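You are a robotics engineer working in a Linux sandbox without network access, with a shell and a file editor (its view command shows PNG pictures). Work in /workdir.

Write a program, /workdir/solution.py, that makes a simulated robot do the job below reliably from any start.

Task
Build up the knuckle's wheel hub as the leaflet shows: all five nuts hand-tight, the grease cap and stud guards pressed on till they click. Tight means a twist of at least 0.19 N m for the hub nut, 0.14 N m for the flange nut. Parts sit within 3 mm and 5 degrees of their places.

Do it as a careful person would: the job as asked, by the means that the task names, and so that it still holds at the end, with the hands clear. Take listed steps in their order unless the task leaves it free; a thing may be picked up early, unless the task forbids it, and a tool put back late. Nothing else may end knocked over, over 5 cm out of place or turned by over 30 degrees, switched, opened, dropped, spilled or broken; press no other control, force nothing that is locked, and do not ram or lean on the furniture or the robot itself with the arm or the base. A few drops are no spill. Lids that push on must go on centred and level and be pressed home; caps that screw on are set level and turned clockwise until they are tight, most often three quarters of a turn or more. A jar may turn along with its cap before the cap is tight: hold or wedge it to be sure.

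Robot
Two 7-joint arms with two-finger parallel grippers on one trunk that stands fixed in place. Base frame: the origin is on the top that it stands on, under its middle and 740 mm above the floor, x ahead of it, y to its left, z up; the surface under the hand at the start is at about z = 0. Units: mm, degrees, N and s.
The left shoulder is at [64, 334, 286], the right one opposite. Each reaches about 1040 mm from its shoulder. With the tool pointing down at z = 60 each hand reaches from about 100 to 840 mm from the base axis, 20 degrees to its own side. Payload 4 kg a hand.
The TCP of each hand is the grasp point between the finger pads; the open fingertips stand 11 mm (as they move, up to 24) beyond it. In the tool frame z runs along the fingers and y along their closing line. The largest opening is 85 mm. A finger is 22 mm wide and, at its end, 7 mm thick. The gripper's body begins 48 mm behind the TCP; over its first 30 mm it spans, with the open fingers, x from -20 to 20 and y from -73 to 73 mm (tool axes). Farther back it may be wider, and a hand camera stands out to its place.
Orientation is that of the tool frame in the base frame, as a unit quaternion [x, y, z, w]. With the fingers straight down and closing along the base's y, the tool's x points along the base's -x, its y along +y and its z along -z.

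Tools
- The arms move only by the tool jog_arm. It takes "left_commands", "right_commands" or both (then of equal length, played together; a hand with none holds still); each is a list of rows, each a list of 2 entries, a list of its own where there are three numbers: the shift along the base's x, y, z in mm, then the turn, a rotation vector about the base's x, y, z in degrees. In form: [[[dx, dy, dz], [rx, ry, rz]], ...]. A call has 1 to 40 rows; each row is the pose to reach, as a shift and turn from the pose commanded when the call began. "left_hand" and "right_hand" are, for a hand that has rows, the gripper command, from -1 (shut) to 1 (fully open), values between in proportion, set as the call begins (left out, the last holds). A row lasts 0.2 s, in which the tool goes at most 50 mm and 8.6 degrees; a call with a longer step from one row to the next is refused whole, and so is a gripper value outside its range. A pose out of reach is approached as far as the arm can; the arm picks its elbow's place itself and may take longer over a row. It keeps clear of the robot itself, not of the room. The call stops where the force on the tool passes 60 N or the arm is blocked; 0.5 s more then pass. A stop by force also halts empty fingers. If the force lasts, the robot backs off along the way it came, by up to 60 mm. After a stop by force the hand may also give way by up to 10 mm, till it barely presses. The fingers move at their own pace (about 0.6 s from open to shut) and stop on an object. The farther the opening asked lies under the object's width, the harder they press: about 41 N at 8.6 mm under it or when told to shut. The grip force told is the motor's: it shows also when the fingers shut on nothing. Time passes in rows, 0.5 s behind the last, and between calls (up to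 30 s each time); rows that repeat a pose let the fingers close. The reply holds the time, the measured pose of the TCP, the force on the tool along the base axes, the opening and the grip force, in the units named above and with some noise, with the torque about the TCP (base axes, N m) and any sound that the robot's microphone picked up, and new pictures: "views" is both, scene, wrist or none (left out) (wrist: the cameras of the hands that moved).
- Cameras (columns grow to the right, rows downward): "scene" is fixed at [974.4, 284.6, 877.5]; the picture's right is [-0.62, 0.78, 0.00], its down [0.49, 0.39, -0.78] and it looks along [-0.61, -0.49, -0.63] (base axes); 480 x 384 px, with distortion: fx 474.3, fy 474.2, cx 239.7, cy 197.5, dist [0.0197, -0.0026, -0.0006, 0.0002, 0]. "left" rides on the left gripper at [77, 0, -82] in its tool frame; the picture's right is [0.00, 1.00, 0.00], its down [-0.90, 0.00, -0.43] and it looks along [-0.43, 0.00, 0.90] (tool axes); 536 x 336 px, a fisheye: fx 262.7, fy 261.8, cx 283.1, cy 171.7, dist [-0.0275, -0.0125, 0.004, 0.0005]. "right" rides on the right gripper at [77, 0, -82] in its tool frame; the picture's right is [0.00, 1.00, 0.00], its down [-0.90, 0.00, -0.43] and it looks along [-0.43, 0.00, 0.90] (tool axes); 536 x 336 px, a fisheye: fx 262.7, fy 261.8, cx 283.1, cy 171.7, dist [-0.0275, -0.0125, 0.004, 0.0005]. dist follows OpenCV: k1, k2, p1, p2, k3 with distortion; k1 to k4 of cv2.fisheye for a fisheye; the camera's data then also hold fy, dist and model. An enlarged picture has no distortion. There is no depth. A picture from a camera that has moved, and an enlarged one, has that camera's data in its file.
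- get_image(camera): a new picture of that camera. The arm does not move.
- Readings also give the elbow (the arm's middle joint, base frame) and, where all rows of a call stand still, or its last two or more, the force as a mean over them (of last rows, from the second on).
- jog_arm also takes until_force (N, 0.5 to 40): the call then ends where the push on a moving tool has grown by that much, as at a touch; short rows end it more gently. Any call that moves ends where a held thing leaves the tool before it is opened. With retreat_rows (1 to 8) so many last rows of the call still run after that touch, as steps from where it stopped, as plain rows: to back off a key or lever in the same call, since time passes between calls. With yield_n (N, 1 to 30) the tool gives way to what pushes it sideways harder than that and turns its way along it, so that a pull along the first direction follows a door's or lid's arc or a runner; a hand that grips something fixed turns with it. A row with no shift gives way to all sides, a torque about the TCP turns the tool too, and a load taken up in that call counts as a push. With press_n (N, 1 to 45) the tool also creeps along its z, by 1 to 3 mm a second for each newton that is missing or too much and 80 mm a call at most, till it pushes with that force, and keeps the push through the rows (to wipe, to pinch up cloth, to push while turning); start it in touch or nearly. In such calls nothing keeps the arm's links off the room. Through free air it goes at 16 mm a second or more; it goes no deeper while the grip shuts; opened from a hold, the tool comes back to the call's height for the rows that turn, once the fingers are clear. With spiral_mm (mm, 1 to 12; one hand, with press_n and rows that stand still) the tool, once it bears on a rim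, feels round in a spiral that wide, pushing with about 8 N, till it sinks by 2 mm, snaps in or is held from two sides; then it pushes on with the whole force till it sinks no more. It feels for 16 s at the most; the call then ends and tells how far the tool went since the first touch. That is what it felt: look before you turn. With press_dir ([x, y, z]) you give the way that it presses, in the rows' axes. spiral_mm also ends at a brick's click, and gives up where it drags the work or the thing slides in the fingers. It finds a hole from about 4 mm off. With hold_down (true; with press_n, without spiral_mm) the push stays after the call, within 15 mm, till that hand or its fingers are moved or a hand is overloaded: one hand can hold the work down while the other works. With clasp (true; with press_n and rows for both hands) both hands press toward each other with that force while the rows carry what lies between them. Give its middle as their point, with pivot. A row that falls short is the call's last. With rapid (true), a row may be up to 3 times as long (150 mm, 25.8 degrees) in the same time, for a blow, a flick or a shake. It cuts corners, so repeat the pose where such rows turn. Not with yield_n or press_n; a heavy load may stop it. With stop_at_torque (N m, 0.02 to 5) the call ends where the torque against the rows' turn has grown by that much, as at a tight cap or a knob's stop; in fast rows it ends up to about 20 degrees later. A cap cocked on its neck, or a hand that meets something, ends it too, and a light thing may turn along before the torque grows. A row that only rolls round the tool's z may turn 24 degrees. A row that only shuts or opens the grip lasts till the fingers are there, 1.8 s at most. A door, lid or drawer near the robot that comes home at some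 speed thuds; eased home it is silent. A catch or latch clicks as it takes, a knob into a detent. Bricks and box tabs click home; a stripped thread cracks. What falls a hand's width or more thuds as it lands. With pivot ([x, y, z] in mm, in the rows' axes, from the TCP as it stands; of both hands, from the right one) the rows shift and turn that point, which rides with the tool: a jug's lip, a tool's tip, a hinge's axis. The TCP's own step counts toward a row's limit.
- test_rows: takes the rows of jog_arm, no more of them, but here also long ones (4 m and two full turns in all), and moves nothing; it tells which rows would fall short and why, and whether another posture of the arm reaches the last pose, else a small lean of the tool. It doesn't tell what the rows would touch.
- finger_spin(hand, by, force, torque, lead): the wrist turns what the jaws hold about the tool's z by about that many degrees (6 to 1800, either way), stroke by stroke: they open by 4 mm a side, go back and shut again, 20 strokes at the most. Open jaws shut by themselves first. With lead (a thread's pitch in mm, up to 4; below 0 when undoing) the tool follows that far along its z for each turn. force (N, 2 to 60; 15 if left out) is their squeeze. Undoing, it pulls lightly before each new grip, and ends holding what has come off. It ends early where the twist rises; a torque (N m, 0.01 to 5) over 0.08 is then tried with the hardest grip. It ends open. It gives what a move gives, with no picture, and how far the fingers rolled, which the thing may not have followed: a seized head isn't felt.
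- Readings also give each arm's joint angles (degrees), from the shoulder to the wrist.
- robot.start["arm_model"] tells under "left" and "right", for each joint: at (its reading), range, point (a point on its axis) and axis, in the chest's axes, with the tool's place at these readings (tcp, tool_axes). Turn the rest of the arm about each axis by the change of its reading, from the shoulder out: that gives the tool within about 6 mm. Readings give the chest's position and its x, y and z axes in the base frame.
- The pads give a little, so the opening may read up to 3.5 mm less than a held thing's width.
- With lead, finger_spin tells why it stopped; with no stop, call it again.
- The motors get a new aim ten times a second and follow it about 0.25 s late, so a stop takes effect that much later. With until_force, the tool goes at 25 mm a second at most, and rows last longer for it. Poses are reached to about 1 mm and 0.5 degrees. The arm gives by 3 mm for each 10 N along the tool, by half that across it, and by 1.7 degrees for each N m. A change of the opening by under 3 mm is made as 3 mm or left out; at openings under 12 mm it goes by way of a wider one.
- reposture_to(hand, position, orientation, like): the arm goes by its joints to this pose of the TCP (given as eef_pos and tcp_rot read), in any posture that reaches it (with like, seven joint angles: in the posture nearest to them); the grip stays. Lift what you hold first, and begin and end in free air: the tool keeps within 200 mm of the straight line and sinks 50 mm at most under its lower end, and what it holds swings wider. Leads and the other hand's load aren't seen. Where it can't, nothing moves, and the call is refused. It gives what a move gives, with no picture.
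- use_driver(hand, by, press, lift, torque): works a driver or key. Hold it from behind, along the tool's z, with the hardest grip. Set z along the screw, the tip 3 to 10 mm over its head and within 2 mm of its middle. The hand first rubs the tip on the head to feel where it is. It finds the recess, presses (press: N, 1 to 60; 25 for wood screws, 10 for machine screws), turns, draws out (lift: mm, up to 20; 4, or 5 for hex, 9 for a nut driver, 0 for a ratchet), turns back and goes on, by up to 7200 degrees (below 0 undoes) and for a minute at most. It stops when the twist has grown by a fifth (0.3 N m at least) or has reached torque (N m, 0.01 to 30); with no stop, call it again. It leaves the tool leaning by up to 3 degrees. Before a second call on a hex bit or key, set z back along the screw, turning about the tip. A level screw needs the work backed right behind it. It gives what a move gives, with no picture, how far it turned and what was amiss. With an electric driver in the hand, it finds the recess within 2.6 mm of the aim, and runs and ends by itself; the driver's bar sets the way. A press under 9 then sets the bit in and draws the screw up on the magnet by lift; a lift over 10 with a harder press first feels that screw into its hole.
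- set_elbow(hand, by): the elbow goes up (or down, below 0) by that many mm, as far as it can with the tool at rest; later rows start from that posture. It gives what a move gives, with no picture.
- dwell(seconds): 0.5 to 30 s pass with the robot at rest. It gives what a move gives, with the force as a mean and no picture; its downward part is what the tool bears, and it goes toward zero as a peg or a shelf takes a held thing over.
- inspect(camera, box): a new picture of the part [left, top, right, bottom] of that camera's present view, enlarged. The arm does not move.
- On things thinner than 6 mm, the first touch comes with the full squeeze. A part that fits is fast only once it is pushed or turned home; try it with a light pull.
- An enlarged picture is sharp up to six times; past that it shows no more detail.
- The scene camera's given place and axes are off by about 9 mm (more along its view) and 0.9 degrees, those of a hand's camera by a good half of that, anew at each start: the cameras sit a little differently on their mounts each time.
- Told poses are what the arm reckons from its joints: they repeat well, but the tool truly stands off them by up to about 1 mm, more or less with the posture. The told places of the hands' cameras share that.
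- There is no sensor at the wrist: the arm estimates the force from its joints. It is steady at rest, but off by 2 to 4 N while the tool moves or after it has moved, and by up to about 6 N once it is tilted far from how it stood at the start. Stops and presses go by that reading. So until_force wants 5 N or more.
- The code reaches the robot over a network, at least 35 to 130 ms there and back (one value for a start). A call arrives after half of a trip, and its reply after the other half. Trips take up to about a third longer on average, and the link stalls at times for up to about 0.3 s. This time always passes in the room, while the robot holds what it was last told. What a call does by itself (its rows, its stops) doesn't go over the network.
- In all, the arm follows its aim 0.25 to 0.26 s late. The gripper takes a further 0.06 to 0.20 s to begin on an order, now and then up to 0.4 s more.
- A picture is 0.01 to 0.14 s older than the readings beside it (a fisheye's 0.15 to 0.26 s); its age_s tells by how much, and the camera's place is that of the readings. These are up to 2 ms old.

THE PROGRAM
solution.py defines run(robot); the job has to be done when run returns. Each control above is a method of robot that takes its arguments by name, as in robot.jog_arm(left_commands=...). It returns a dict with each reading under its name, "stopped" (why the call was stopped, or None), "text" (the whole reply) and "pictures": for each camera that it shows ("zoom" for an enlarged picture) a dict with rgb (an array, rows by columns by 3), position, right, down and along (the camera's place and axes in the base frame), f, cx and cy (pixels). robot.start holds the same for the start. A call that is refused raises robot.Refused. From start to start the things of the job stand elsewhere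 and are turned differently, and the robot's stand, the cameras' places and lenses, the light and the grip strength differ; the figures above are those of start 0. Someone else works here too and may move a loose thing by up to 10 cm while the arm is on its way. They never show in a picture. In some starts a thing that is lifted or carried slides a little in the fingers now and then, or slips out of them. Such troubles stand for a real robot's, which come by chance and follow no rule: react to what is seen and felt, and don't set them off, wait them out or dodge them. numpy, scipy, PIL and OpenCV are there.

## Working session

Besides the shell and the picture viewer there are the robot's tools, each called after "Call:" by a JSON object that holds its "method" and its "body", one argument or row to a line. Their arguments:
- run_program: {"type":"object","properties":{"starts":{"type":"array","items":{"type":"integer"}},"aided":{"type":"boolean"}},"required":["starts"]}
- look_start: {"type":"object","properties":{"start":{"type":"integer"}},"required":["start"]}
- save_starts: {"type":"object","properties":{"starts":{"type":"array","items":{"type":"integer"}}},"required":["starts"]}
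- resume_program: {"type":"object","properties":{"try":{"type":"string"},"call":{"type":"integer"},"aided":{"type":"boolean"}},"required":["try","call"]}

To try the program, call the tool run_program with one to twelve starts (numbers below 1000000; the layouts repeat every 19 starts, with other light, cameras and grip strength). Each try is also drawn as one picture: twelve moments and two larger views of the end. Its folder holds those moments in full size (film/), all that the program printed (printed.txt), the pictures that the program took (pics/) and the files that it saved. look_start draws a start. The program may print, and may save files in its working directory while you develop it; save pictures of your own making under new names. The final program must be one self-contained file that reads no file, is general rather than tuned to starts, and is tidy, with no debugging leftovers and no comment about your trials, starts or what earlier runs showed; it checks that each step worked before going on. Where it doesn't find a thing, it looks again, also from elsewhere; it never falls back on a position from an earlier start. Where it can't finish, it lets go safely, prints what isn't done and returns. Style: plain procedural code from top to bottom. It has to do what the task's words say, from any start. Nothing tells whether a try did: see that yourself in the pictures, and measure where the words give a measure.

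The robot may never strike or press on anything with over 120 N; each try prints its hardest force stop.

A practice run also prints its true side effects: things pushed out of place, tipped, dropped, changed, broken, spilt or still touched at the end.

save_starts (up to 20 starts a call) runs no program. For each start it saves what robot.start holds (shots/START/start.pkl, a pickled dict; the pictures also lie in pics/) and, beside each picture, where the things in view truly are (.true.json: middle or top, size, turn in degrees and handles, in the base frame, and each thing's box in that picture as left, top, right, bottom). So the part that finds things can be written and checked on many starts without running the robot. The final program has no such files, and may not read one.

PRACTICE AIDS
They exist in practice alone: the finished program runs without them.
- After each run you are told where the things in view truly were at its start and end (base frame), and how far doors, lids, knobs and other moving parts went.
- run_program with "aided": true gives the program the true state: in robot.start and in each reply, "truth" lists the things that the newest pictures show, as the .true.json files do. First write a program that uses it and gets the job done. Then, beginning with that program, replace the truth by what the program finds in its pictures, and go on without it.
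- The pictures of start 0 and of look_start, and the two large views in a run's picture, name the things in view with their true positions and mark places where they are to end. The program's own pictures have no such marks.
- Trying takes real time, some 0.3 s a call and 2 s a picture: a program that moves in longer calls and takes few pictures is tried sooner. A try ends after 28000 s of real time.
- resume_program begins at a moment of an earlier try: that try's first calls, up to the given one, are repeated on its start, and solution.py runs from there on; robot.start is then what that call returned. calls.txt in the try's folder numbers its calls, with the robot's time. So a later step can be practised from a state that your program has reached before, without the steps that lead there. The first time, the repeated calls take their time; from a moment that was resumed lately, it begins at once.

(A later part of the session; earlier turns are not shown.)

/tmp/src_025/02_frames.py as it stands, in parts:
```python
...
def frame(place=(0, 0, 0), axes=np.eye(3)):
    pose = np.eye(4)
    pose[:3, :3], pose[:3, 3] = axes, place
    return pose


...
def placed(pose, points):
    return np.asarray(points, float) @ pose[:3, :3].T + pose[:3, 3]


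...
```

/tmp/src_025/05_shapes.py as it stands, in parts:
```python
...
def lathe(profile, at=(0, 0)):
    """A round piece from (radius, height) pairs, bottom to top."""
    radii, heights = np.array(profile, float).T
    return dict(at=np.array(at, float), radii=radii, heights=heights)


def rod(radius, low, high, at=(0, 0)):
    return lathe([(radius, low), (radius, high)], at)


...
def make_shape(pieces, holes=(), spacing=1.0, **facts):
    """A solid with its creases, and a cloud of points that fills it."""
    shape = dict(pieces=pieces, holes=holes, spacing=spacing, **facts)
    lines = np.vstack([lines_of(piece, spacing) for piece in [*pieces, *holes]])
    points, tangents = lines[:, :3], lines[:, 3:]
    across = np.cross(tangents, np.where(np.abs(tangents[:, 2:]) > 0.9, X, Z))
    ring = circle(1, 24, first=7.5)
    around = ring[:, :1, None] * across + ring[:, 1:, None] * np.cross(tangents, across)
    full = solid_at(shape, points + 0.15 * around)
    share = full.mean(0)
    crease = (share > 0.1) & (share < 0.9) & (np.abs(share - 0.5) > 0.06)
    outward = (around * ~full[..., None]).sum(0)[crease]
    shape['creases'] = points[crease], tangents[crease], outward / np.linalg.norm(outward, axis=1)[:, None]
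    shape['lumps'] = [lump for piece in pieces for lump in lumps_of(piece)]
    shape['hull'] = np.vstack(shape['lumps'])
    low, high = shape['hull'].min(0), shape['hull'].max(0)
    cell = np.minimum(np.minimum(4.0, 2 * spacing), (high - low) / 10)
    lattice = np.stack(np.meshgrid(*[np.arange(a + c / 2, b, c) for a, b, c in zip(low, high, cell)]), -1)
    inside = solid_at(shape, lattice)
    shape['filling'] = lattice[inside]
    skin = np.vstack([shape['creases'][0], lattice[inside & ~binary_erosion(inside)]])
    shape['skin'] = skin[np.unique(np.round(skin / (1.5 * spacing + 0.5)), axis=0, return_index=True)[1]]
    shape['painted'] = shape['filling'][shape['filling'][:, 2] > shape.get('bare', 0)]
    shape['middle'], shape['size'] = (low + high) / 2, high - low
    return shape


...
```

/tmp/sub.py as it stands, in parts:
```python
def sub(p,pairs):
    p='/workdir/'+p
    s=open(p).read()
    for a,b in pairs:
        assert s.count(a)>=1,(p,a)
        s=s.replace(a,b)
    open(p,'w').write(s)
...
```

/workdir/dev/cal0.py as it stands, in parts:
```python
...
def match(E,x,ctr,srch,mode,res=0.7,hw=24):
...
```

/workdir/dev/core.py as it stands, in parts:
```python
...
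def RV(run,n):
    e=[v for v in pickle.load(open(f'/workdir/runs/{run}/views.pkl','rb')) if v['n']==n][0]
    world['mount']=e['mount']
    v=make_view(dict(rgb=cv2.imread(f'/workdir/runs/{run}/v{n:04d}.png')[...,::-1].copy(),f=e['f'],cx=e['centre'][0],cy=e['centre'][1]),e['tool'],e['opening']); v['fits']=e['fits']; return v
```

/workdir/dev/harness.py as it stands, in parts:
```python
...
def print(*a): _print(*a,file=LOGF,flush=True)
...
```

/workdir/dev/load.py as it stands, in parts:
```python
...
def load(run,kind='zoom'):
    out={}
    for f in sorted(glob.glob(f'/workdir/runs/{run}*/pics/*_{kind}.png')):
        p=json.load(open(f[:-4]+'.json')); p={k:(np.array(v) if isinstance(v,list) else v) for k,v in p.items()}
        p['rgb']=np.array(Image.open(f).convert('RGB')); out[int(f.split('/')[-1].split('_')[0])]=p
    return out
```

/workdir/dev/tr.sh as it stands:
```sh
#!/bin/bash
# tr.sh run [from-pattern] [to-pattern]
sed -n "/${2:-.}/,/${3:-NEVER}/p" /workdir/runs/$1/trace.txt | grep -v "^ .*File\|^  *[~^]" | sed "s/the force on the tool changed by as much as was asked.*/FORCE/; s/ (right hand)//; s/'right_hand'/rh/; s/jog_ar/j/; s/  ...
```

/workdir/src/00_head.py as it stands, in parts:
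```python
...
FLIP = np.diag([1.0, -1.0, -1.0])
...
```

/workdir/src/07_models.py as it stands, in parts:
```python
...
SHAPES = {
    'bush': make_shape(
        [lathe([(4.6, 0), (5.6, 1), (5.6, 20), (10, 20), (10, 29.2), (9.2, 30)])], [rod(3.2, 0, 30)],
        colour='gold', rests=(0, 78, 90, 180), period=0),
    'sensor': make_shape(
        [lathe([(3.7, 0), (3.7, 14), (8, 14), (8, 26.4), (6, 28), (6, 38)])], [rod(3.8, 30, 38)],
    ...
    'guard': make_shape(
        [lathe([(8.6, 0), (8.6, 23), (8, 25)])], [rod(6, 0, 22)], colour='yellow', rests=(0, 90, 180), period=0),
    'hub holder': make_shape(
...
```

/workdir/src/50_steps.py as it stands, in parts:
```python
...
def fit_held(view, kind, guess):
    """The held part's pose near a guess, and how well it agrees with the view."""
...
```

View /tmp/s.png

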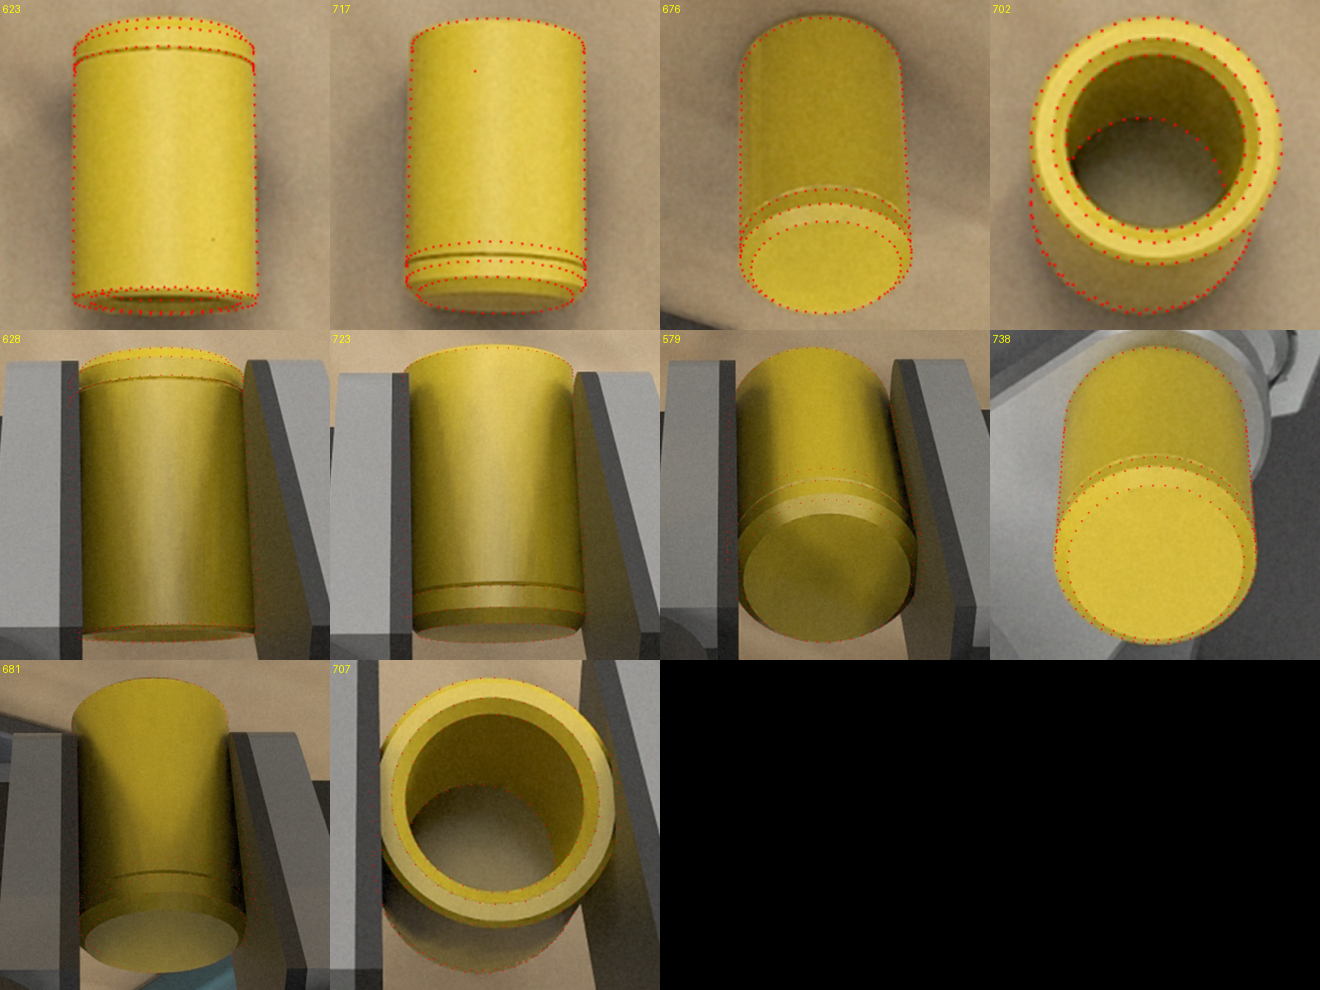

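```bash
cd /workdir; export OMP_NUM_THREADS=1 OPENBLAS_NUM_THREADS=1; rm -rf /tmp/src_026; cp -r src /tmp/src_026; cat > /tmp/e.py <<'EOF'
exec(open('/tmp/sub.py').read())
sub('src/05_shapes.py',[("crease = (share > 0.1) & (share < 0.9) & (np.abs(share - 0.5) > 0.06)","crease = (share > 0.1) & (share < 0.9) & ((np.abs(share - 0.5) > 0.06) | (points[:, 2] == shape.get('seam')))")])
sub('src/07_models.py',[("""        [lathe([(8.6, 0), (8.6, 23), (8, 25)])], [rod(6, 0, 22)], colour='yellow', rests=(0, 90, 180), period=0),""",
"""        [lathe([(8.55, 0), (8.55, 22.1), (8.55, 23.9), (7.45, 25.1)])], [lathe([(7.1, 0), (6.15, 1), (6.15, 22)])],
        colour='yellow', seam=22.1, rests=(0, 90, 180), period=0),""")])
EOF
python3 /tmp/e.py; cat > /tmp/a.py <<'EOF'
exec(open('/workdir/dev/core.py').read())
import re
FL=frame([0,0,25.1],FLIP)
OLD=make_shape([lathe([(8.6, 0), (8.6, 23), (8, 25)])], [rod(6, 0, 22)], colour='yellow', rests=(0, 90, 180), period=0); NEW=SHAPES['guard']
for run in sys.argv[1:]:
    L=open(f'/workdir/runs/{run}/trace.txt').read().split('\n'); n=None; prev=None
    for l in L:
        m=re.match(r'(\d+) look',l)
        if m: n=int(m[1])
        if 'PICK guard' in l: print(run,l[3:]); first=True
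        if 'INHAND guard' in l:
            v=RV(run,n); _,a,b=v['fits'][-1]; out=[]
            if first: a0=np.linalg.inv(v['tool'])@a; first=False
            g=v['tool']@a0
            for sh,P in ((OLD,g),(NEW,g),(NEW,g@FL)):
                SHAPES['guard']=sh; Q,q=fit_held(v,'guard',P); h=np.linalg.inv(v['tool'])@Q; hg=np.linalg.inv(v['tool'])@P
                out.append('q%.2f turn %5.1f sh %s'%(q,Rot.from_matrix(h[:3,:3]@hg[:3,:3].T).as_rotvec(degrees=True)[1],(placed(h,[0,0,12])-placed(hg,[0,0,12])).round(1)))
            print('  ',n,' | '.join(out))
EOF
time python3 /tmp/a.py 026_start95 026_start76 026_start69 | cut -c1-170
```

```text
026_start95 PICK guard [ 406.6 -227.3   -0.3] yaw 0.0 axis [ 0. -0.] tilt 0 slant 35 askew 35
   560 q0.87 turn   2.8 sh [-1.7  0.1  2.5] | q0.61 turn   2.9 sh [-1.5  0.   2.3] | q0.87 turn  -0.0 sh [-0.1 -0.  -1.6]
026_start95 PICK guard [ 467.3 -143.3   -0.1] yaw 0.2 axis [ 0. -0.] tilt 0 slant 0 askew 0
   579 q0.81 turn  -3.6 sh [ 0.8 -0.  -1.4] | q0.84 turn  -0.1 sh [-0.  -0.  -0.7] | q0.50 turn   2.0 sh [-0.9  0.1  1.5]
   581 q0.80 turn   3.1 sh [-2.2  0.1  2.2] | q0.83 turn   0.1 sh [-0.  -0.1 -0.7] | q0.49 turn   2.2 sh [-0.8  0.   1.4]
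   586 q0.81 turn   2.5 sh [-2.   0.1  2. ] | q0.83 turn  -0.3 sh [ 0.  -0.  -0.7] | q0.47 turn   1.5 sh [-0.6  0.   1.2]
026_start95 PICK guard [428.2 -44.7  -0.8] yaw 0.2 axis [0.1 0. ] tilt 0 slant 0 askew 0
   602 q0.77 turn  -3.5 sh [ 1.3  0.  -0.8] | q0.79 turn  -0.1 sh [ 0.5 -0.  -0.1] | q0.38 turn   4.7 sh [ 0.7 -0.1 -0.2]
   605 q0.77 turn   3.1 sh [-1.5  0.2  2.6] | q0.84 turn   0.0 sh [ 0.7 -0.  -0.4] | q0.46 turn  -4.4 sh [ 2.7 -0.1 -1.6]
   608 q0.80 turn  -3.4 sh [ 1.4 -0.  -0.9] | q0.85 turn  -0.1 sh [ 0.7 -0.  -0.4] | q0.43 turn   3.8 sh [ 2.2 -0.1 -0.4]
   611 q0.72 turn  -3.3 sh [ 1.2 -0.  -0.6] | q0.81 turn   0.0 sh [ 0.5 -0.1 -0.1] | q0.44 turn  -4.5 sh [ 2.6 -0.2 -1.4]
026_start95 PICK guard [ 416.3 -524.6   13.9] yaw -103.0 axis [-28.5 -49.7] tilt 90 slant 50 askew 40
   628 q0.78 turn   0.3 sh [ 0.8  0.  -0.8] | q0.55 turn  -0.1 sh [ 0.6  0.  -0.5] | q0.74 turn   0.8 sh [ 2.3  0.  -2.3]
   633 q0.80 turn   8.4 sh [-5.   0.2  4.8] | q0.59 turn  -0.4 sh [ 0.7 -0.1 -0.6] | q0.69 turn   0.5 sh [ 2.3  0.  -2.2]
   636 q0.70 turn   0.1 sh [-1.6  0.2  1.7] | q0.53 turn  -0.3 sh [ 0.9 -0.1 -0.7] | q0.70 turn   0.4 sh [ 2.3  0.  -2.3]
   639 q0.72 turn  -0.0 sh [-1.6  0.2  1.6] | q0.55 turn  -0.4 sh [ 0.9 -0.  -0.8] | q0.69 turn   6.3 sh [1.1 0.  0.3]
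   641 q0.71 turn   0.0 sh [ 1.   0.1 -1. ] | q0.57 turn  -0.5 sh [ 0.6 -0.1 -0.4] | q0.78 turn   2.3 sh [ 2.9 -0.1 -3.1]
   644 q0.70 turn   0.4 sh [ 1.  -0.1 -1. ] | q0.62 turn   2.8 sh [-0.6  0.1  0.4] | q0.69 turn   0.4 sh [ 2.3 -0.  -2.3]
   647 q0.78 turn   3.5 sh [-2.1  0.2  2.9] | q0.58 turn   6.8 sh [-5.   0.1  4.4] | q0.68 turn   0.4 sh [ 2.3  0.  -2.4]
   649 q0.72 turn   0.4 sh [ 0.9 -0.1 -0.8] | q0.59 turn   5.5 sh [ 0.9 -0.  -1.6] | q0.67 turn   0.5 sh [ 2.3  0.  -2.3]
   653 q0.71 turn   0.4 sh [ 0.9 -0.1 -0.8] | q0.52 turn  -0.4 sh [ 0.8 -0.1 -0.7] | q0.71 turn   0.4 sh [ 2.3  0.  -2.3]
   656 q0.73 turn   5.8 sh [-5.1 -0.   4.5] | q0.58 turn   5.4 sh [-1.3  0.   2. ] | q0.69 turn   0.4 sh [ 2.3  0.  -2.3]
026_start95 PICK guard [ 384.5 -535.3    1. ] yaw 60.8 axis [-0.2 -0.2] tilt 0 slant 0 askew 0
026_start95 PICK guard [384.1 -97.1  25.5] yaw 179.9 axis [0.1 0. ] tilt 180 slant 45 askew 135
   681 q0.82 turn  -4.7 sh [ 0.2  0.1 -1.9] | q0.77 turn  -0.1 sh [ 0.1  0.  -2.2] | q0.44 turn  -0.4 sh [ 2.8 -0.3 -5.2]
   686 q0.78 turn  -4.7 sh [ 0.1  0.1 -1.7] | q0.83 turn  -0.1 sh [ 0.3 -0.  -2.2] | q0.41 turn  -2.0 sh [ 2.  -0.2 -3.3]
   690 q0.76 turn  -5.2 sh [ 0.2  0.1 -1.9] | q0.85 turn  -0.7 sh [ 0.4  0.  -2.4] | q0.44 turn  -4.4 sh [ 3.6 -0.3 -5.8]
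026_start95 PICK guard [ 382.7 -538.4   26.5] yaw 179.8 axis [-0.1 -0. ] tilt 180 slant 50 askew 130
   707 q0.72 turn   0.5 sh [ 0.   0.  -0.3] | q0.79 turn  -0.1 sh [ 0.2  0.  -0.7] | q0.62 turn  15.9 sh [1.  0.2 3.4]
026_start95 PICK guard [ 391.4 -549.3   16. ] yaw 149.8 axis [-28.7 -49.6] tilt 90 slant 50 askew 40
   723 q0.76 turn   5.5 sh [ 2.6 -0.1 -2.5] | q0.87 turn   4.7 sh [ 2.4  0.  -2.1] | q0.51 turn  12.6 sh [-0.   0.7  4. ]
   728 q0.68 turn   5.3 sh [ 2.4 -0.  -2.3] | q0.87 turn   4.6 sh [ 2.3 -0.  -2.1] | q0.51 turn  12.6 sh [-0.4  0.7  4.5]
   731 q0.61 turn  -0.0 sh [ 2.2  0.1 -1.3] | q0.92 turn   4.7 sh [ 2.5 -0.  -2.3] | q0.51 turn  11.8 sh [3.7 0.1 3.2]
026_start76 PICK guard [ 406.8 -227.    -0.2] yaw 0.1 axis [ 0. -0.] tilt 0 slant 35 askew 35
   536 q0.85 turn   1.9 sh [ 1.1 -0.  -1.7] | q0.61 turn   2.0 sh [ 1.4 -0.  -2. ] | q0.87 turn  -0.0 sh [-0.2  0.  -0.6]
026_start76 PICK guard [ 467.6 -143.    -0.1] yaw 0.0 axis [ 0. -0.] tilt 0 slant 0 askew 0
   553 q0.75 turn  -3.4 sh [ 1.1 -0.  -2.1] | q0.82 turn  -0.2 sh [ 0.6  0.  -1.9] | q0.46 turn   1.9 sh [-0.3 -0.1  0.3]
   555 q0.77 turn  -3.4 sh [ 1.3 -0.1 -2.3] | q0.85 turn  -0.0 sh [ 0.6 -0.  -1.9] | q0.45 turn   2.0 sh [-0.2 -0.1  0.2]
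   558 q0.76 turn   2.2 sh [-1.7 -0.5  1.2] | q0.83 turn  -0.7 sh [ 0.5 -0.1 -1.7] | q0.44 turn   1.3 sh [-0.2 -0.1  0.2]
026_start76 PICK guard [431.6 -42.7   0.3] yaw -0.7 axis [0. 0.] tilt 0 slant 0 askew 0
   574 q0.78 turn  -3.7 sh [ 1.  -0.  -1.4] | q0.83 turn  -0.2 sh [ 0.2 -0.  -0.7] | q0.44 turn  -0.5 sh [ 2.7  0.2 -3.6]
   577 q0.78 turn  -3.7 sh [ 1.2 -0.1 -1.6] | q0.85 turn  -0.1 sh [ 0.3 -0.1 -0.8] | q0.45 turn   1.8 sh [-0.4 -0.1  1.2]
   581 q0.79 turn  -5.3 sh [ 1.9  0.  -2.6] | q0.85 turn  -1.5 sh [ 0.4 -0.1 -1.1] | q0.46 turn  -5.7 sh [ 2.2  0.1 -1.7]
026_start76 PICK guard [385.3 -97.4   1.3] yaw -0.1 axis [-0. -0.] tilt 0 slant 0 askew 0
   599 q0.80 turn   2.9 sh [-2.2 -0.2  3. ] | q0.86 turn  -0.1 sh [ 0.  -0.   0.1] | q0.45 turn   2.1 sh [-0.8 -0.1  2.2]
   601 q0.83 turn  -7.1 sh [ 3.1  0.1 -3.2] | q0.88 turn   0.1 sh [ 0.2 -0.  -0. ] | q0.41 turn  -0.1 sh [ 2.6  0.2 -2.8]
   604 q0.82 turn  -5.6 sh [ 1.  0. -1.] | q0.87 turn  -2.2 sh [ 0.  -0.  -0.2] | q0.40 turn  -6.5 sh [ 2.   0.1 -1.2]
   607 q0.80 turn  -7.0 sh [ 2.7  0.1 -3.6] | q0.81 turn   0.1 sh [-0.1 -0.  -0.5] | q0.43 turn  -0.0 sh [ 2.2  0.2 -3.2]
026_start76 PICK guard [ 416.3 -524.1   16.8] yaw 57.9 axis [-28.8 -49.5] tilt 90 slant 50 askew 40
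   623 q0.84 turn   1.4 sh [-0.7 -0.5  0.7] | q0.53 turn   1.6 sh [-0.5 -0.3  0.7] | q0.74 turn   1.7 sh [ 2.9  0.1 -2.8]
   627 q0.74 turn   4.4 sh [-2.1 -0.3  3.4] | q0.59 turn   1.1 sh [-0.4 -0.3  0.4] | q0.73 turn   2.0 sh [ 3.2  0.1 -3.3]
   631 q0.71 turn   6.4 sh [-2.1 -0.4  3. ] | q0.56 turn   3.7 sh [-1.   0.   0.8] | q0.73 turn   6.4 sh [ 1.5 -0.1 -0.7]
   634 q0.70 turn   4.2 sh [ 1.4  0.  -2.2] | q0.61 turn   6.1 sh [-2.2 -0.3  2.1] | q0.73 turn   6.2 sh [ 1.4 -0.  -1.6]
   636 q0.81 turn   6.1 sh [-2.1 -0.4  1.8] | q0.64 turn   6.0 sh [ 0.7  0.2 -0.8] | q0.86 turn   6.1 sh [ 1.6 -0.1 -1.8]
   639 q0.81 turn   6.1 sh [-2.  -0.4  1.7] | q0.58 turn   5.9 sh [-1.2 -0.3  0.3] | q0.82 turn   6.1 sh [ 1.6  0.1 -1.9]
   642 q0.79 turn   6.0 sh [-2.1 -0.4  1.4] | q0.61 turn   5.9 sh [ 0.8  0.  -1.5] | q0.84 turn   6.0 sh [ 1.6 -0.1 -2.4]
   644 q0.81 turn   5.9 sh [-2.2 -0.   1.4] | q0.60 turn   6.0 sh [-2.3 -0.3  1.7] | q0.88 turn   6.0 sh [ 1.7 -0.  -2.5]
   647 q0.80 turn   5.8 sh [-0.9 -0.3 -0.6] | q0.63 turn   6.0 sh [-2.3 -0.3  1.6] | q0.86 turn   5.9 sh [ 1.7 -0.  -2.5]
   650 q0.83 turn   5.7 sh [ 0.9  0.1 -2.2] | q0.61 turn   5.8 sh [ 0.7  0.1 -2. ] | q0.87 turn   5.8 sh [ 1.5 -0.  -2.7]
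026_start76 PICK guard [ 409.1 -535.     1.5] yaw 90.5 axis [ 0.1 -0.1] tilt 0 slant 0 askew 0
   668 q0.60 turn   0.5 sh [-1.  -0.2  2. ] | q0.63 turn   1.4 sh [ 1.2 -0.  -1.2] | q0.50 turn  -0.5 sh [-0.9 -0.   1. ]
026_start76 PICK guard [ 410.7 -535.4   25.7] yaw -179.9 axis [0.2 0. ] tilt 180 slant 50 askew 130
   688 q0.70 turn   0.5 sh [-0.7 -0.1  0.5] | q0.78 turn  -0.2 sh [-0.2 -0.1 -0.3] | q0.53 turn  -0.9 sh [-0.4 -0.2  0.3]
026_start76 PICK guard [ 399.3 -541.2   15.1] yaw 119.7 axis [49.6 28.7] tilt 90 slant 50 askew 40
   712 q0.71 turn   1.0 sh [-1.9  0.   1.1] | q0.79 turn  -1.6 sh [-1.1  0.  -0.1] | q0.49 turn   1.0 sh [-0.4 -0.1 -0.3]
   716 q0.65 turn   1.7 sh [-4.3  0.   5.7] | q0.81 turn  -1.5 sh [-1.9 -0.   0.8] | q0.61 turn   1.1 sh [-0.4  0.  -0.3]
   719 q0.76 turn  -1.0 sh [-1.6  0.1  0.2] | q0.83 turn  -1.3 sh [-1.9  0.   0.6] | q0.62 turn   1.6 sh [-3.7 -0.3  4.9]
   722 q0.79 turn   1.5 sh [-5.3 -0.4  6.3] | q0.86 turn  -0.1 sh [-1.4  0.1  0.3] | q0.65 turn   2.5 sh [-4.3 -0.3  8.2]
026_start69 PICK guard [ 394.9 -188.7   -0.6] yaw -2.8 axis [0.1 0.1] tilt 0 slant 25 askew 25
   576 q0.55 turn   1.0 sh [ 1.4  0.1 -2.9] | q0.40 turn   0.8 sh [ 1.7  0.1 -3.2] | q0.88 turn  -0.1 sh [ 0.4  0.1 -1.9]
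026_start69 PICK guard [ 399.4 -127.7   -0.3] yaw -0.0 axis [0. 0.] tilt 0 slant 0 askew 0
   597 q0.84 turn  -8.4 sh [ 4.4  0.1 -5.2] | q0.84 turn  -0.3 sh [ 0.7  0.1 -1.2] | q0.39 turn   1.8 sh [-0.   0.1  0.9]
   602 q0.85 turn  -8.2 sh [ 4.4  0.  -5.2] | q0.86 turn  -0.2 sh [ 0.8  0.  -1.2] | q0.32 turn   0.5 sh [-0.9  0.1  4.4]
   605 q0.79 turn   3.2 sh [-1.4  0.   1.6] | q0.85 turn   0.1 sh [ 0.8  0.  -1.2] | q0.39 turn   2.2 sh [0.1 0.1 0.8]
   608 q0.78 turn   3.0 sh [-1.2  0.   1.4] | q0.83 turn   0.1 sh [ 0.9  0.  -1.4] | q0.35 turn   2.6 sh [-0.4  0.   1.4]
   610 q0.79 turn   3.2 sh [-1.4  0.   1.7] | q0.85 turn   0.1 sh [ 0.9  0.  -1.3] | q0.38 turn   2.4 sh [-0.2  0.   1.1]
   613 q0.77 turn  -3.5 sh [ 1.8  0.  -2.1] | q0.82 turn   0.1 sh [ 0.8  0.  -1.2] | q0.36 turn   2.4 sh [-0.3  0.   1.2]
   616 q0.72 turn   2.3 sh [-0.9  0.   1. ] | q0.83 turn  -0.4 sh [ 1.   0.1 -1.4] | q0.37 turn   1.8 sh [-0.1  0.   1. ]
   618 q0.86 turn  -8.6 sh [ 4.5  0.  -5.2] | q0.84 turn  -0.7 sh [ 0.8  0.  -1.2] | q0.39 turn   1.3 sh [0.1 0.1 0.8]
   621 q0.73 turn   1.9 sh [-0.8  0.   0.9] | q0.82 turn  -0.7 sh [ 0.9  0.1 -1.3] | q0.29 turn  -3.9 sh [0.4 0.  1.4]
   624 q0.71 turn   1.5 sh [-0.8  0.   0.9] | q0.83 turn  -1.0 sh [ 0.8  0.  -1.1] | q0.33 turn  11.6 sh [4.5 0.  2.1]
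026_start69 PICK guard [ 454.7 -198.2    0.2] yaw -0.6 axis [ 0. -0.] tilt 0 slant 10 askew 10
   642 q0.77 turn   2.8 sh [-0.7  0.   0.1] | q0.78 turn   0.1 sh [ 0.6  0.1 -1.6] | q0.37 turn   2.3 sh [ 1.2  0.1 -1.3]
   644 q0.81 turn  -4.0 sh [ 1.5  0.  -2.4] | q0.82 turn   0.1 sh [ 0.9  0.1 -1.9] | q0.40 turn  -0.0 sh [ 4.   0.2 -5.3]
   647 q0.81 turn  -4.0 sh [ 1.5  0.1 -2.4] | q0.80 turn   0.1 sh [ 0.8  0.1 -1.8] | q0.43 turn   0.0 sh [ 3.9  0.1 -5.2]
   650 q0.79 turn  -3.0 sh [ 1.1  0.1 -2. ] | q0.83 turn   1.0 sh [ 0.8  0.1 -1.9] | q0.44 turn   0.9 sh [ 3.7  0.1 -5. ]
026_start69 PICK guard [466.3  80.4  -0.1] yaw 0.0 axis [0. 0.] tilt 0 slant 0 askew 0
   666 q0.76 turn  -3.5 sh [ 1.5  0.  -0.8] | q0.83 turn  -0.2 sh [ 0.7  0.1 -0.2] | q0.36 turn   2.1 sh [-0.2  0.1  2. ]
   669 q0.79 turn  -3.4 sh [ 1.5  0.  -0.9] | q0.84 turn  -0.1 sh [ 0.8  0.1 -0.3] | q0.39 turn  -8.0 sh [ 7.3  0.2 -6.2]
   672 q0.69 turn   2.7 sh [-1.7 -0.   3. ] | q0.79 turn  -0.5 sh [ 0.9  0.1 -0.5] | q0.35 turn   0.9 sh [ 5.6  0.1 -5.3]
026_start69 PICK guard [ 409.7 -535.2    6.3] yaw 149.6 axis [ 0.1 -0. ] tilt 0 slant 0 askew 0
   688 q0.76 turn  -3.4 sh [ 0.6 -0.   1.6] | q0.79 turn   0.3 sh [-0.4  0.1  2.5] | q0.42 turn   2.4 sh [-1.3  0.1  4.7]
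   690 q0.75 turn  -3.4 sh [0.8 0.1 1.4] | q0.82 turn   0.3 sh [-0.2  0.1  2.2] | q0.41 turn   2.5 sh [-1.1  0.1  4.4]
   693 q0.74 turn   3.0 sh [-3.2  0.1  6.2] | q0.83 turn  -0.3 sh [-0.4  0.1  2.6] | q0.37 turn   3.7 sh [1.  0.2 2.6]
   696 q0.83 turn  -9.2 sh [ 3.6  0.  -2.2] | q0.82 turn  -1.3 sh [-0.4  0.1  2.5] | q0.43 turn  -6.1 sh [2.4 0.1 0.2]
026_start69 PICK guard [445.9 -41.5  16.6] yaw -174.8 axis [-49.7  28.4] tilt 90 slant 45 askew 45
026_start69 PICK guard [419.3 -26.1   8.4] yaw 24.8 axis [ 49.8 -28.3] tilt 88 slant 48 askew 40
026_start69 PICK guard [420. -30.  10.] yaw -135.2 axis [ 49.7 -28.5] tilt 91 slant 51 askew 40
   721 q0.73 turn  -0.5 sh [ 1.4  0.1 -0.7] | q0.88 turn  -1.1 sh [ 1.2  0.  -0.4] | q0.43 turn  -0.1 sh [ 3.6  0.  -3. ]
   726 q0.63 turn  -6.1 sh [0.1 0.1 1.2] | q0.84 turn  -1.3 sh [ 1.8  0.2 -1. ] | q0.37 turn  -0.1 sh [ 3.5  0.2 -2.9]
   730 q0.74 turn  -0.7 sh [ 1.6  0.2 -1. ] | q0.90 turn  -1.4 sh [ 1.4  0.2 -0.7] | q0.49 turn   6.5 sh [2.2 0.  5.2]
real	0m16.239s
user	0m15.942s
sys	0m0.247s
```

```bash
cd /workdir; python3 - <<'EOF'
import glob,re,collections,numpy as np
np.set_printoptions(precision=2,suppress=True,linewidth=170)
D=collections.defaultdict(list); S=collections.defaultdict(list)
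num=lambda s:[float(x) for x in s.replace(',',' ').split()]
for f in sorted(glob.glob('runs/02[2-6]_*/trace.txt')):
    first=False
    for l in open(f):
        m=re.match(r'\s+PICK ([a-z ]+) \[(.*?)\].*tilt (\d+) slant (\d+) askew (\d+)',l)
        if m: first=int(m[3])==0
        m=re.match(r'\s+INHAND ([a-z ]+) shift \[(.*?)\] turn \[(.*?)\].* q (.*)',l)
        if m and first: D[m[1]].append(num(m[2])+num(m[3])+[float(m[4])]); first=False
        m=re.match(r"\s+ONSEAT ([a-z ]+) \('.*array\(\[(.*?)\]\)\) q (.*)",l)
        if m: S[m[1]].append(num(m[2])+[float(m[3])])
for k,v in D.items():
    v=np.array(v); print(k.ljust(11),len(v),'med',np.median(v,0),'mad',1.48*np.median(abs(v-np.median(v,0)),0),'qmin',np.sort(v[:,6])[:3])
for k,v in S.items():
    v=np.array(v); v=v[v[:,0]<5]; print(k.ljust(11),len(v),'med',np.median(v,0),'mad',1.48*np.median(abs(v-np.median(v,0)),0),'max',v.max(0)[:3],'qmin',np.sort(v[:,3])[:3])
EOF
```

```text
bush        50 med [-0.1   0.   -0.1   0.    0.    0.    0.73] mad [0.3  0.15 0.3  0.15 0.15 0.   0.03] qmin [0.27 0.65 0.69]
shield      27 med [ 0.6   0.4   2.   -0.6  -0.2  -0.1   0.77] mad [0.59 0.44 1.04 1.18 0.15 0.44 0.03] qmin [0.68 0.71 0.73]
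bearing     22 med [ 0.6  -0.1   0.15  0.    0.9   0.1   0.61] mad [0.44 0.15 0.22 0.15 0.44 0.15 0.04] qmin [0.51 0.53 0.54]
flange nut  89 med [-0.6   0.   -0.4   0.    0.4  -0.2   0.65] mad [0.44 0.15 0.3  0.15 0.59 1.04 0.04] qmin [0.34 0.37 0.43]
seal        21 med [ 0.1   0.    0.1   0.   -0.2   0.    0.61] mad [0.3  0.15 0.3  0.15 0.15 0.   0.01] qmin [0.52 0.53 0.54]
hub         20 med [ 0.25  0.    0.1  -0.1   0.1  -0.05  0.61] mad [0.37 0.15 0.3  0.15 0.15 0.07 0.05] qmin [0.52 0.54 0.56]
washer      25 med [-0.1   0.   -0.1   0.   -0.3   0.    0.61] mad [0.44 0.   0.3  0.   0.3  0.   0.03] qmin [0.55 0.55 0.57]
hub nut     20 med [-1.1   0.   -0.5   0.1  -0.3   0.2   0.66] mad [0.3  0.15 0.22 0.   0.3  0.3  0.02] qmin [0.63 0.63 0.63]
cap         19 med [ 0.   -0.1   0.    0.   -0.1   0.    0.64] mad [0.3  0.   0.15 0.   0.3  0.   0.03] qmin [0.54 0.58 0.58]
guard       88 med [-0.4   0.   -0.05  0.    0.6  -0.05  0.75] mad [0.59 0.15 1.41 0.15 3.77 0.22 0.06] qmin [0.5  0.55 0.6 ]
sensor      16 med [-1.   -0.1  -0.2   0.   -1.1   0.15  0.72] mad [0.22 0.15 0.22 0.07 0.37 0.44 0.06] qmin [0.54 0.59 0.66]
bush        53 med [1.1  0.6  0.7  0.82] mad [0.44 0.3  0.15 0.04] max [2.3 1.8 1.2] qmin [0.76 0.76 0.77]
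sensor      23 med [-0.5   2.4   4.6   0.81] mad [0.44 0.3  0.15 0.03] max [0.4 3.6 4.9] qmin [0.72 0.76 0.76]
shield      22 med [1.65 0.7  0.3  0.76] mad [0.37 0.3  0.15 0.03] max [2.6 1.3 0.4] qmin [0.71 0.73 0.73]
bearing     22 med [-0.3   0.6   0.5   0.57] mad [0.3  0.22 0.15 0.04] max [0.4 1.  0.8] qmin [0.52 0.53 0.53]
flange nut  87 med [-0.7   1.1   0.9   0.57] mad [1.78 0.74 0.3  0.03] max [2.4 2.4 2.7] qmin [0.49 0.51 0.51]
seal        21 med [-0.1   0.4   0.4   0.65] mad [0.44 0.3  0.3  0.03] max [1.  1.4 1.2] qmin [0.61 0.61 0.61]
hub         38 med [1.   0.6  0.2  0.61] mad [0.44 0.3  0.15 0.04] max [1.9 1.4 1.1] qmin [0.53 0.53 0.54]
washer      19 med [0.3  0.7  0.6  0.64] mad [0.89 0.59 0.44 0.01] max [3.7 1.7 1.4] qmin [0.55 0.61 0.61]
hub nut     19 med [-1.9  1.7  1.5  0.7] mad [0.89 0.44 0.59 0.01] max [-0.5  2.8  2.1] qmin [0.67 0.68 0.68]
cap         19 med [-0.8   0.6   0.6   0.83] mad [0.3  0.44 0.15 0.03] max [0.6 1.4 0.9] qmin [0.77 0.77 0.78]
guard       76 med [0.85 0.8  2.5  0.72] mad [0.81 0.44 0.15 0.01] max [3.  2.3 4.3] qmin [0.68 0.69 0.69]
```

```bash
cd /workdir; for r in 026_start74 026_start65 026_start67 026_start75; do dev/tr.sh $r "=== step 2 " "=== step 3" | grep -v look | tail -22 | cut -c1-170; done; cat runs/026_start74/*.true.json 2>/dev/null | head -5; ls runs/026_start74 | grep -v "^v\|^cp"; python3 -c "
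import json;d=json.load(open('/workdir/shots/0/pics/000_scene.true.json'));print(d.keys());print([t for t in d['things'] if 'sensor' in t['name']]);print({k:v for k,v in d.items() if k!='things'})"
```

```text
201 j 1 {rh: -1.0} t449 [222. -76. 38.5] F [0.3 0.9 0.1] op 16.0 40 q3 -8 
202 j 3 t450 [222.5 -75.4 69.2] F [0.7 -0.3 -0.3] op 16.0 41 q3 -10 
 INHAND sensor shift [-0.9 0. -0.4] turn [-0.1 -1. 0.4] rel [-92.6 173.3 30.2] yaw -0.4 axis [0.2 1.5] q 0.73
204 j 6 t452 [241.8 -107.4 179.2] F [0.2 -1.4 -0.4] op 16.0 41 q3 -14 
205 j 7 t454 [263. -138.5 278.7] F [-0.1 -2.5 -1.4] op 16.0 41 q3 -19 
 TRUTH speed sensor [267.0, -147.0, 262.0] 8.0 30 [240.0, 283.0]
 INHAND sensor shift [-0. -0.1 0.] turn [0.2 -0. -0.4] rel [-43.2 92.9 245.8] yaw 51.0 axis [-12.1 27.2] q 0.68
207 j 2 t455 [262.7 -139.5 279.9] F [0.5 -2.8 -1.] op 16.0 41 q3 -19 
208 j 9 {'until_force': 10} t457 [266.4 -148.1 265.3] F [1. -3.1 4.4] op 16.0 41 q3 -19 stopped in row 6: FORCE
 TRUTH speed sensor [270.0, -157.0, 248.0] 8.0 30 [227.0, 270.0]
 INHAND sensor shift [0.1 0. 0.] turn [-0. 0.2 0.] rel [-39.6 83.5 232.3] yaw 50.9 axis [-12.3 26.8] q 0.66
210 j 2 {'press_n': 12, 'spiral_mm': 4, 'press_dir': [0.21, -0.47, -0.86]} t461 [269.8 -155.5 255.1] F [-0.9 -0.3 0.8] op 16.0 40 q3 -18 the right tool went since the fir
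211 j 1 {'until_force': 10} t462 [269.8 -155.5 255.1] F [-1.7 1.4 7.7] op 16.0 41 q3 -18 
 TRUTH speed sensor [274.0, -164.0, 238.0] 7.0 30 [216.0, 259.0]
 INHAND sensor shift [0. -0. 0.] turn [0.1 0. -0.3] rel [-36.5 76.3 221.9] yaw 51.3 axis [-11.7 26.6] q 0.58
213 j 1 {rh: -0.44} t463 [269.9 -155.6 255.] F [-1.1 -0.6 -0.2] op 24.4 0 q3 -18 
214 j 10 t466 [211.4 8. 427.3] F [0.2 1. -1.5] op 24.4 0 q3 -21 
215 repost 0 t471 [331.9 -158.4 430.1] F [-0.3 -1.1 -1.3] op 24.4 0 q3 0 
216 j 4 t472 [278.3 -157.3 350.7] F [-2.1 -1.9 -0.3] op 24.4 0 q3 -1 
 TRUTH speed sensor [274.0, -163.0, 237.0] 6.0 31 [216.0, 258.0]
 ONSEAT sensor ('[-39.1 77.8 219.4] yaw 110.7 axis [-7.9 27.9]', array([-0.8, 2.4, 4.5])) q 0.77
=== step 3 call 217 wall 683 shield
253 j 6 t553 [178.1 -266.2 68.] F [-0.6 -0.5 0.7] op 27.5 0 q3 -2 
254 j 3 {'until_force': 14} t555 [178. -266.5 48.5] F [-0.1 -0.4 0.9] op 27.5 0 q3 -1 
255 j 1 {rh: -1.0} t556 [177.6 -266.4 48.6] F [0.6 0. 2.3] op 15.9 30 q3 -1 
256 j 3 t557 [177.7 -265.4 78.2] F [-0.1 1.7 1.1] op 15.9 30 q3 -2 
 INHAND sensor shift [-2. 0.6 -0.2] turn [-0.1 1.9 2.7] rel [-132.7 -25.8 41.2] yaw -1.7 axis [-1.6 -2.7] q 0.54
258 j 16 t562 [187.6 -151. 215.8] F [0.2 0. -1.7] op 15.9 30 q3 -2 
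259 j 7 t564 [213.4 -151.1 241.1] F [-1.8 -0.4 -1.1] op 15.9 30 q3 8 
260 j 7 t565 [240.5 -151.2 267.2] F [-1.1 1.7 -1.6] op 15.9 30 q3 16 
261 j 10 t568 [266.9 -150.3 284.1] F [0.8 0.6 -0.2] op 15.9 30 q3 21 
 TRUTH speed sensor [267.0, -150.0, 262.0] 138.0 29 [241.0, 284.0]
 INHAND sensor shift [-0.8 0.3 0.7] turn [0. -2.9 0.6] rel [-44.1 92.9 246.1] yaw -169.2 axis [-10.5 24.9] q 0.80
263 j 2 t569 [265.8 -148.9 284.2] F [-1.2 -0.2 -0.6] op 15.9 30 q3 19 
264 j 9 {'until_force': 10} t572 [272. -163.3 259.6] F [-2.2 0.5 0.3] op 15.9 29 q3 21 stopped in row 9: FORCE
 TRUTH speed sensor [273.0, -163.0, 238.0] 139.0 32 [216.0, 259.0]
 INHAND sensor shift [0.1 0.1 -0.1] turn [-0. 0.3 0.1] rel [-38. 78.3 222.] yaw -168.8 axis [-12. 27.1] q 0.62
266 j 1 {rh: -0.44} t573 [272. -163.4 259.6] F [-1.5 0.3 -0.3] op 24.4 0 q3 21 
267 j 9 t576 [313.1 -251.4 430.4] F [0.2 0.8 -1.2] op 24.4 0 q3 16 
268 repost 0 t579 [330.6 -164.3 430.5] F [0.1 0. -1.1] op 24.4 0 q3 12 
269 j 4 t580 [276.7 -165.5 344.4] F [0.5 0.4 0.7] op 24.4 0 q3 11 
 TRUTH speed sensor [274.0, -163.0, 237.0] 138.0 31 [215.0, 259.0]
 ONSEAT sensor ('[-39. 77.4 220.6] yaw 110.5 axis [-7.6 28.]', array([0. , 2.2, 4.7])) q 0.82
=== step 3 call 270 wall 866 shield
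119 j 1 {rh: -1.0} t222 [210.7 52.5 39.9] F [0.4 0.4 0.2] op 15.6 21 q3 0 
120 j 3 t223 [211.4 52.5 70.] F [-0.3 0. -0.5] op 15.6 22 q3 0 
 INHAND sensor shift [-1.1 -0.1 -0.3] turn [0. -1.2 0.] rel [-103.3 351.5 31.4] yaw 0.4 axis [-0.1 1.2] q 0.82
122 j 8 t226 [237.1 -69. 179.5] F [0.5 0.4 -1.] op 15.6 21 q3 0 
123 j 9 t228 [262.8 -189.1 278.7] F [0.9 1.2 -1.7] op 15.6 21 q3 -1 
 TRUTH speed sensor [268.0, -199.0, 261.0] 112.0 30 [240.0, 282.0]
 INHAND sensor shift [-0. 0.1 0.] turn [-0.1 -0.1 -0.] rel [-43.7 92.5 245.8] yaw 37.4 axis [-12.4 27.] q 0.72
125 j 2 t229 [262.8 -189.1 279.] F [0.7 1.1 -1.5] op 15.6 22 q3 -1 
126 j 9 {'until_force': 10} t232 [267.1 -197.2 265.6] F [0.8 0.7 0.] op 15.6 22 q3 -1 stopped in row 7: FORCE
 TRUTH speed sensor [272.0, -207.0, 248.0] 112.0 30 [227.0, 268.0]
 INHAND sensor shift [-0.1 -0.2 0.1] turn [0.3 0.2 0.3] rel [-39.5 84.2 232.6] yaw 37.1 axis [-12.1 27.] q 0.73
128 j 2 {'press_n': 12, 'spiral_mm': 4, 'press_dir': [0.21, -0.47, -0.86]} t235 [269.4 -203.5 255.1] F [0.5 1.4 -0.2] op 15.6 22 q3 0 the right tool went since the first 
129 j 2 {'until_force': 10} t236 [269.3 -203.4 255.1] F [0.2 1.7 -1.] op 15.6 22 q3 -1 stopped in row 2: FORCE
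 TRUTH speed sensor [274.0, -214.0, 238.0] 112.0 31 [217.0, 258.0]
 INHAND sensor shift [0. -0. -0.1] turn [0.6 0.3 0.4] rel [-37.6 77.6 222.3] yaw 36.1 axis [-11. 27.8] q 0.59
131 j 1 {rh: -0.44} t237 [269.3 -203.4 255.] F [0.2 1.5 -1.6] op 24.8 0 q3 -1 
132 j 11 t240 [200.9 -48.4 430.4] F [1. 0.2 -1.3] op 24.4 0 q3 -3 
133 repost 0 t246 [331.3 -218.4 430.] F [-0.4 0.7 -0.4] op 24.4 0 q3 2 
134 j 4 t247 [278.2 -218.4 348.3] F [0.9 -0.3 -0.9] op 24.4 0 q3 2 
 TRUTH speed sensor [274.0, -213.0, 237.0] 113.0 31 [216.0, 258.0]
 ONSEAT sensor ('[-38.8 77.4 220.8] yaw 110.7 axis [-7.9 28.]', array([0.1, 2. , 4.6])) q 0.81
=== step 3 call 135 wall 394 shield
116 j 3 t225 [281.5 -36.6 68.9] F [-0.4 -1.2 -0.6] op 15.6 36 q3 -2 
 INHAND sensor shift [-0.3 -0.2 0.] turn [0.3 -1. 0.2] rel [-33.8 263.1 30.3] yaw -0.3 axis [1.3 -0.1] q 0.73
118 j 6 t228 [272.8 -105.8 168.8] F [0.4 0. -0.4] op 15.6 36 q3 14 
119 j 8 t230 [263.1 -189.6 279.2] F [1.4 -2.1 -1.] op 15.6 36 q3 18 
 TRUTH speed sensor [268.0, -200.0, 263.0] -136.0 32 [242.0, 285.0]
 INHAND sensor shift [0. -0. -0.] turn [0. 0.1 0.] rel [-43.1 92.1 246.1] yaw -65.7 axis [-12.3 27.] q 0.75
121 j 2 t231 [263.1 -189.6 279.4] F [1.4 -2.2 -1.] op 15.6 36 q3 18 
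122 j 9 {'until_force': 10} t234 [266.7 -197.8 263.4] F [0.3 -1.3 -0.5] op 15.6 36 q3 18 stopped in row 7: FORCE
 TRUTH speed sensor [272.0, -208.0, 247.0] -136.0 32 [226.0, 269.0]
 INHAND sensor shift [-0. 0. -0.] turn [-0.1 -0.1 -0.] rel [-39.6 84. 230.2] yaw -65.6 axis [-12.2 26.9] q 0.76
124 j 2 {'press_n': 12, 'spiral_mm': 4, 'press_dir': [0.21, -0.47, -0.86]} t252 [269.5 -203.3 253.3] F [-0.6 4.6 3.8] op 15.6 35 q3 17 the right tool went since the first
125 j 1 {'until_force': 10} t253 [269.6 -203.3 253.3] F [-2.8 5.7 12.] op 15.6 36 q3 17 
 TRUTH speed sensor [274.0, -214.0, 237.0] -133.0 31 [215.0, 259.0]
 INHAND sensor shift [-0.6 0. -0.] turn [-0.4 -1.9 -0.6] rel [-38.5 78.1 219.9] yaw -64.8 axis [-8.7 27.] q 0.69
127 j 1 {rh: -0.44} t255 [270. -203.4 253.4] F [-1. -0.3 -1.2] op 24.4 0 q3 17 
128 j 10 t258 [194.6 -44.1 425.7] F [-0.3 0. -0.3] op 24.4 0 q3 13 
129 j 2 t259 [194.7 -40.7 429.5] F [-2. -1.1 -0.7] op 24.4 0 q3 13 
130 repost 0 t264 [328. -210.8 430.1] F [0.9 0.2 -1.5] op 24.4 0 q3 3 
131 j 4 t266 [274.6 -212.2 347.5] F [-0.1 -1.6 1.8] op 24.4 0 q3 3 
 TRUTH speed sensor [274.0, -213.0, 237.0] -133.0 31 [215.0, 259.0]
 ONSEAT sensor ('[-39. 77.4 220.4] yaw 110.4 axis [-7.5 28.]', array([-0.1, 2.2, 4.9])) q 0.81
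=== step 3 call 132 wall 407 shield
calls.txt
film
film.png
pics
printed.txt
solution.py
trace.txt
dict_keys(['time_s', 'things'])
[{'name': 'speed sensor', 'centre': [233.0, -256.0, 29.0], 'size': [16.0, 16.0, 38.0], 'yaw': 48.0, 'tilt': 0, 'foot_top_z': [10.0, 48.0]}]
{'time_s': 0.0}
```

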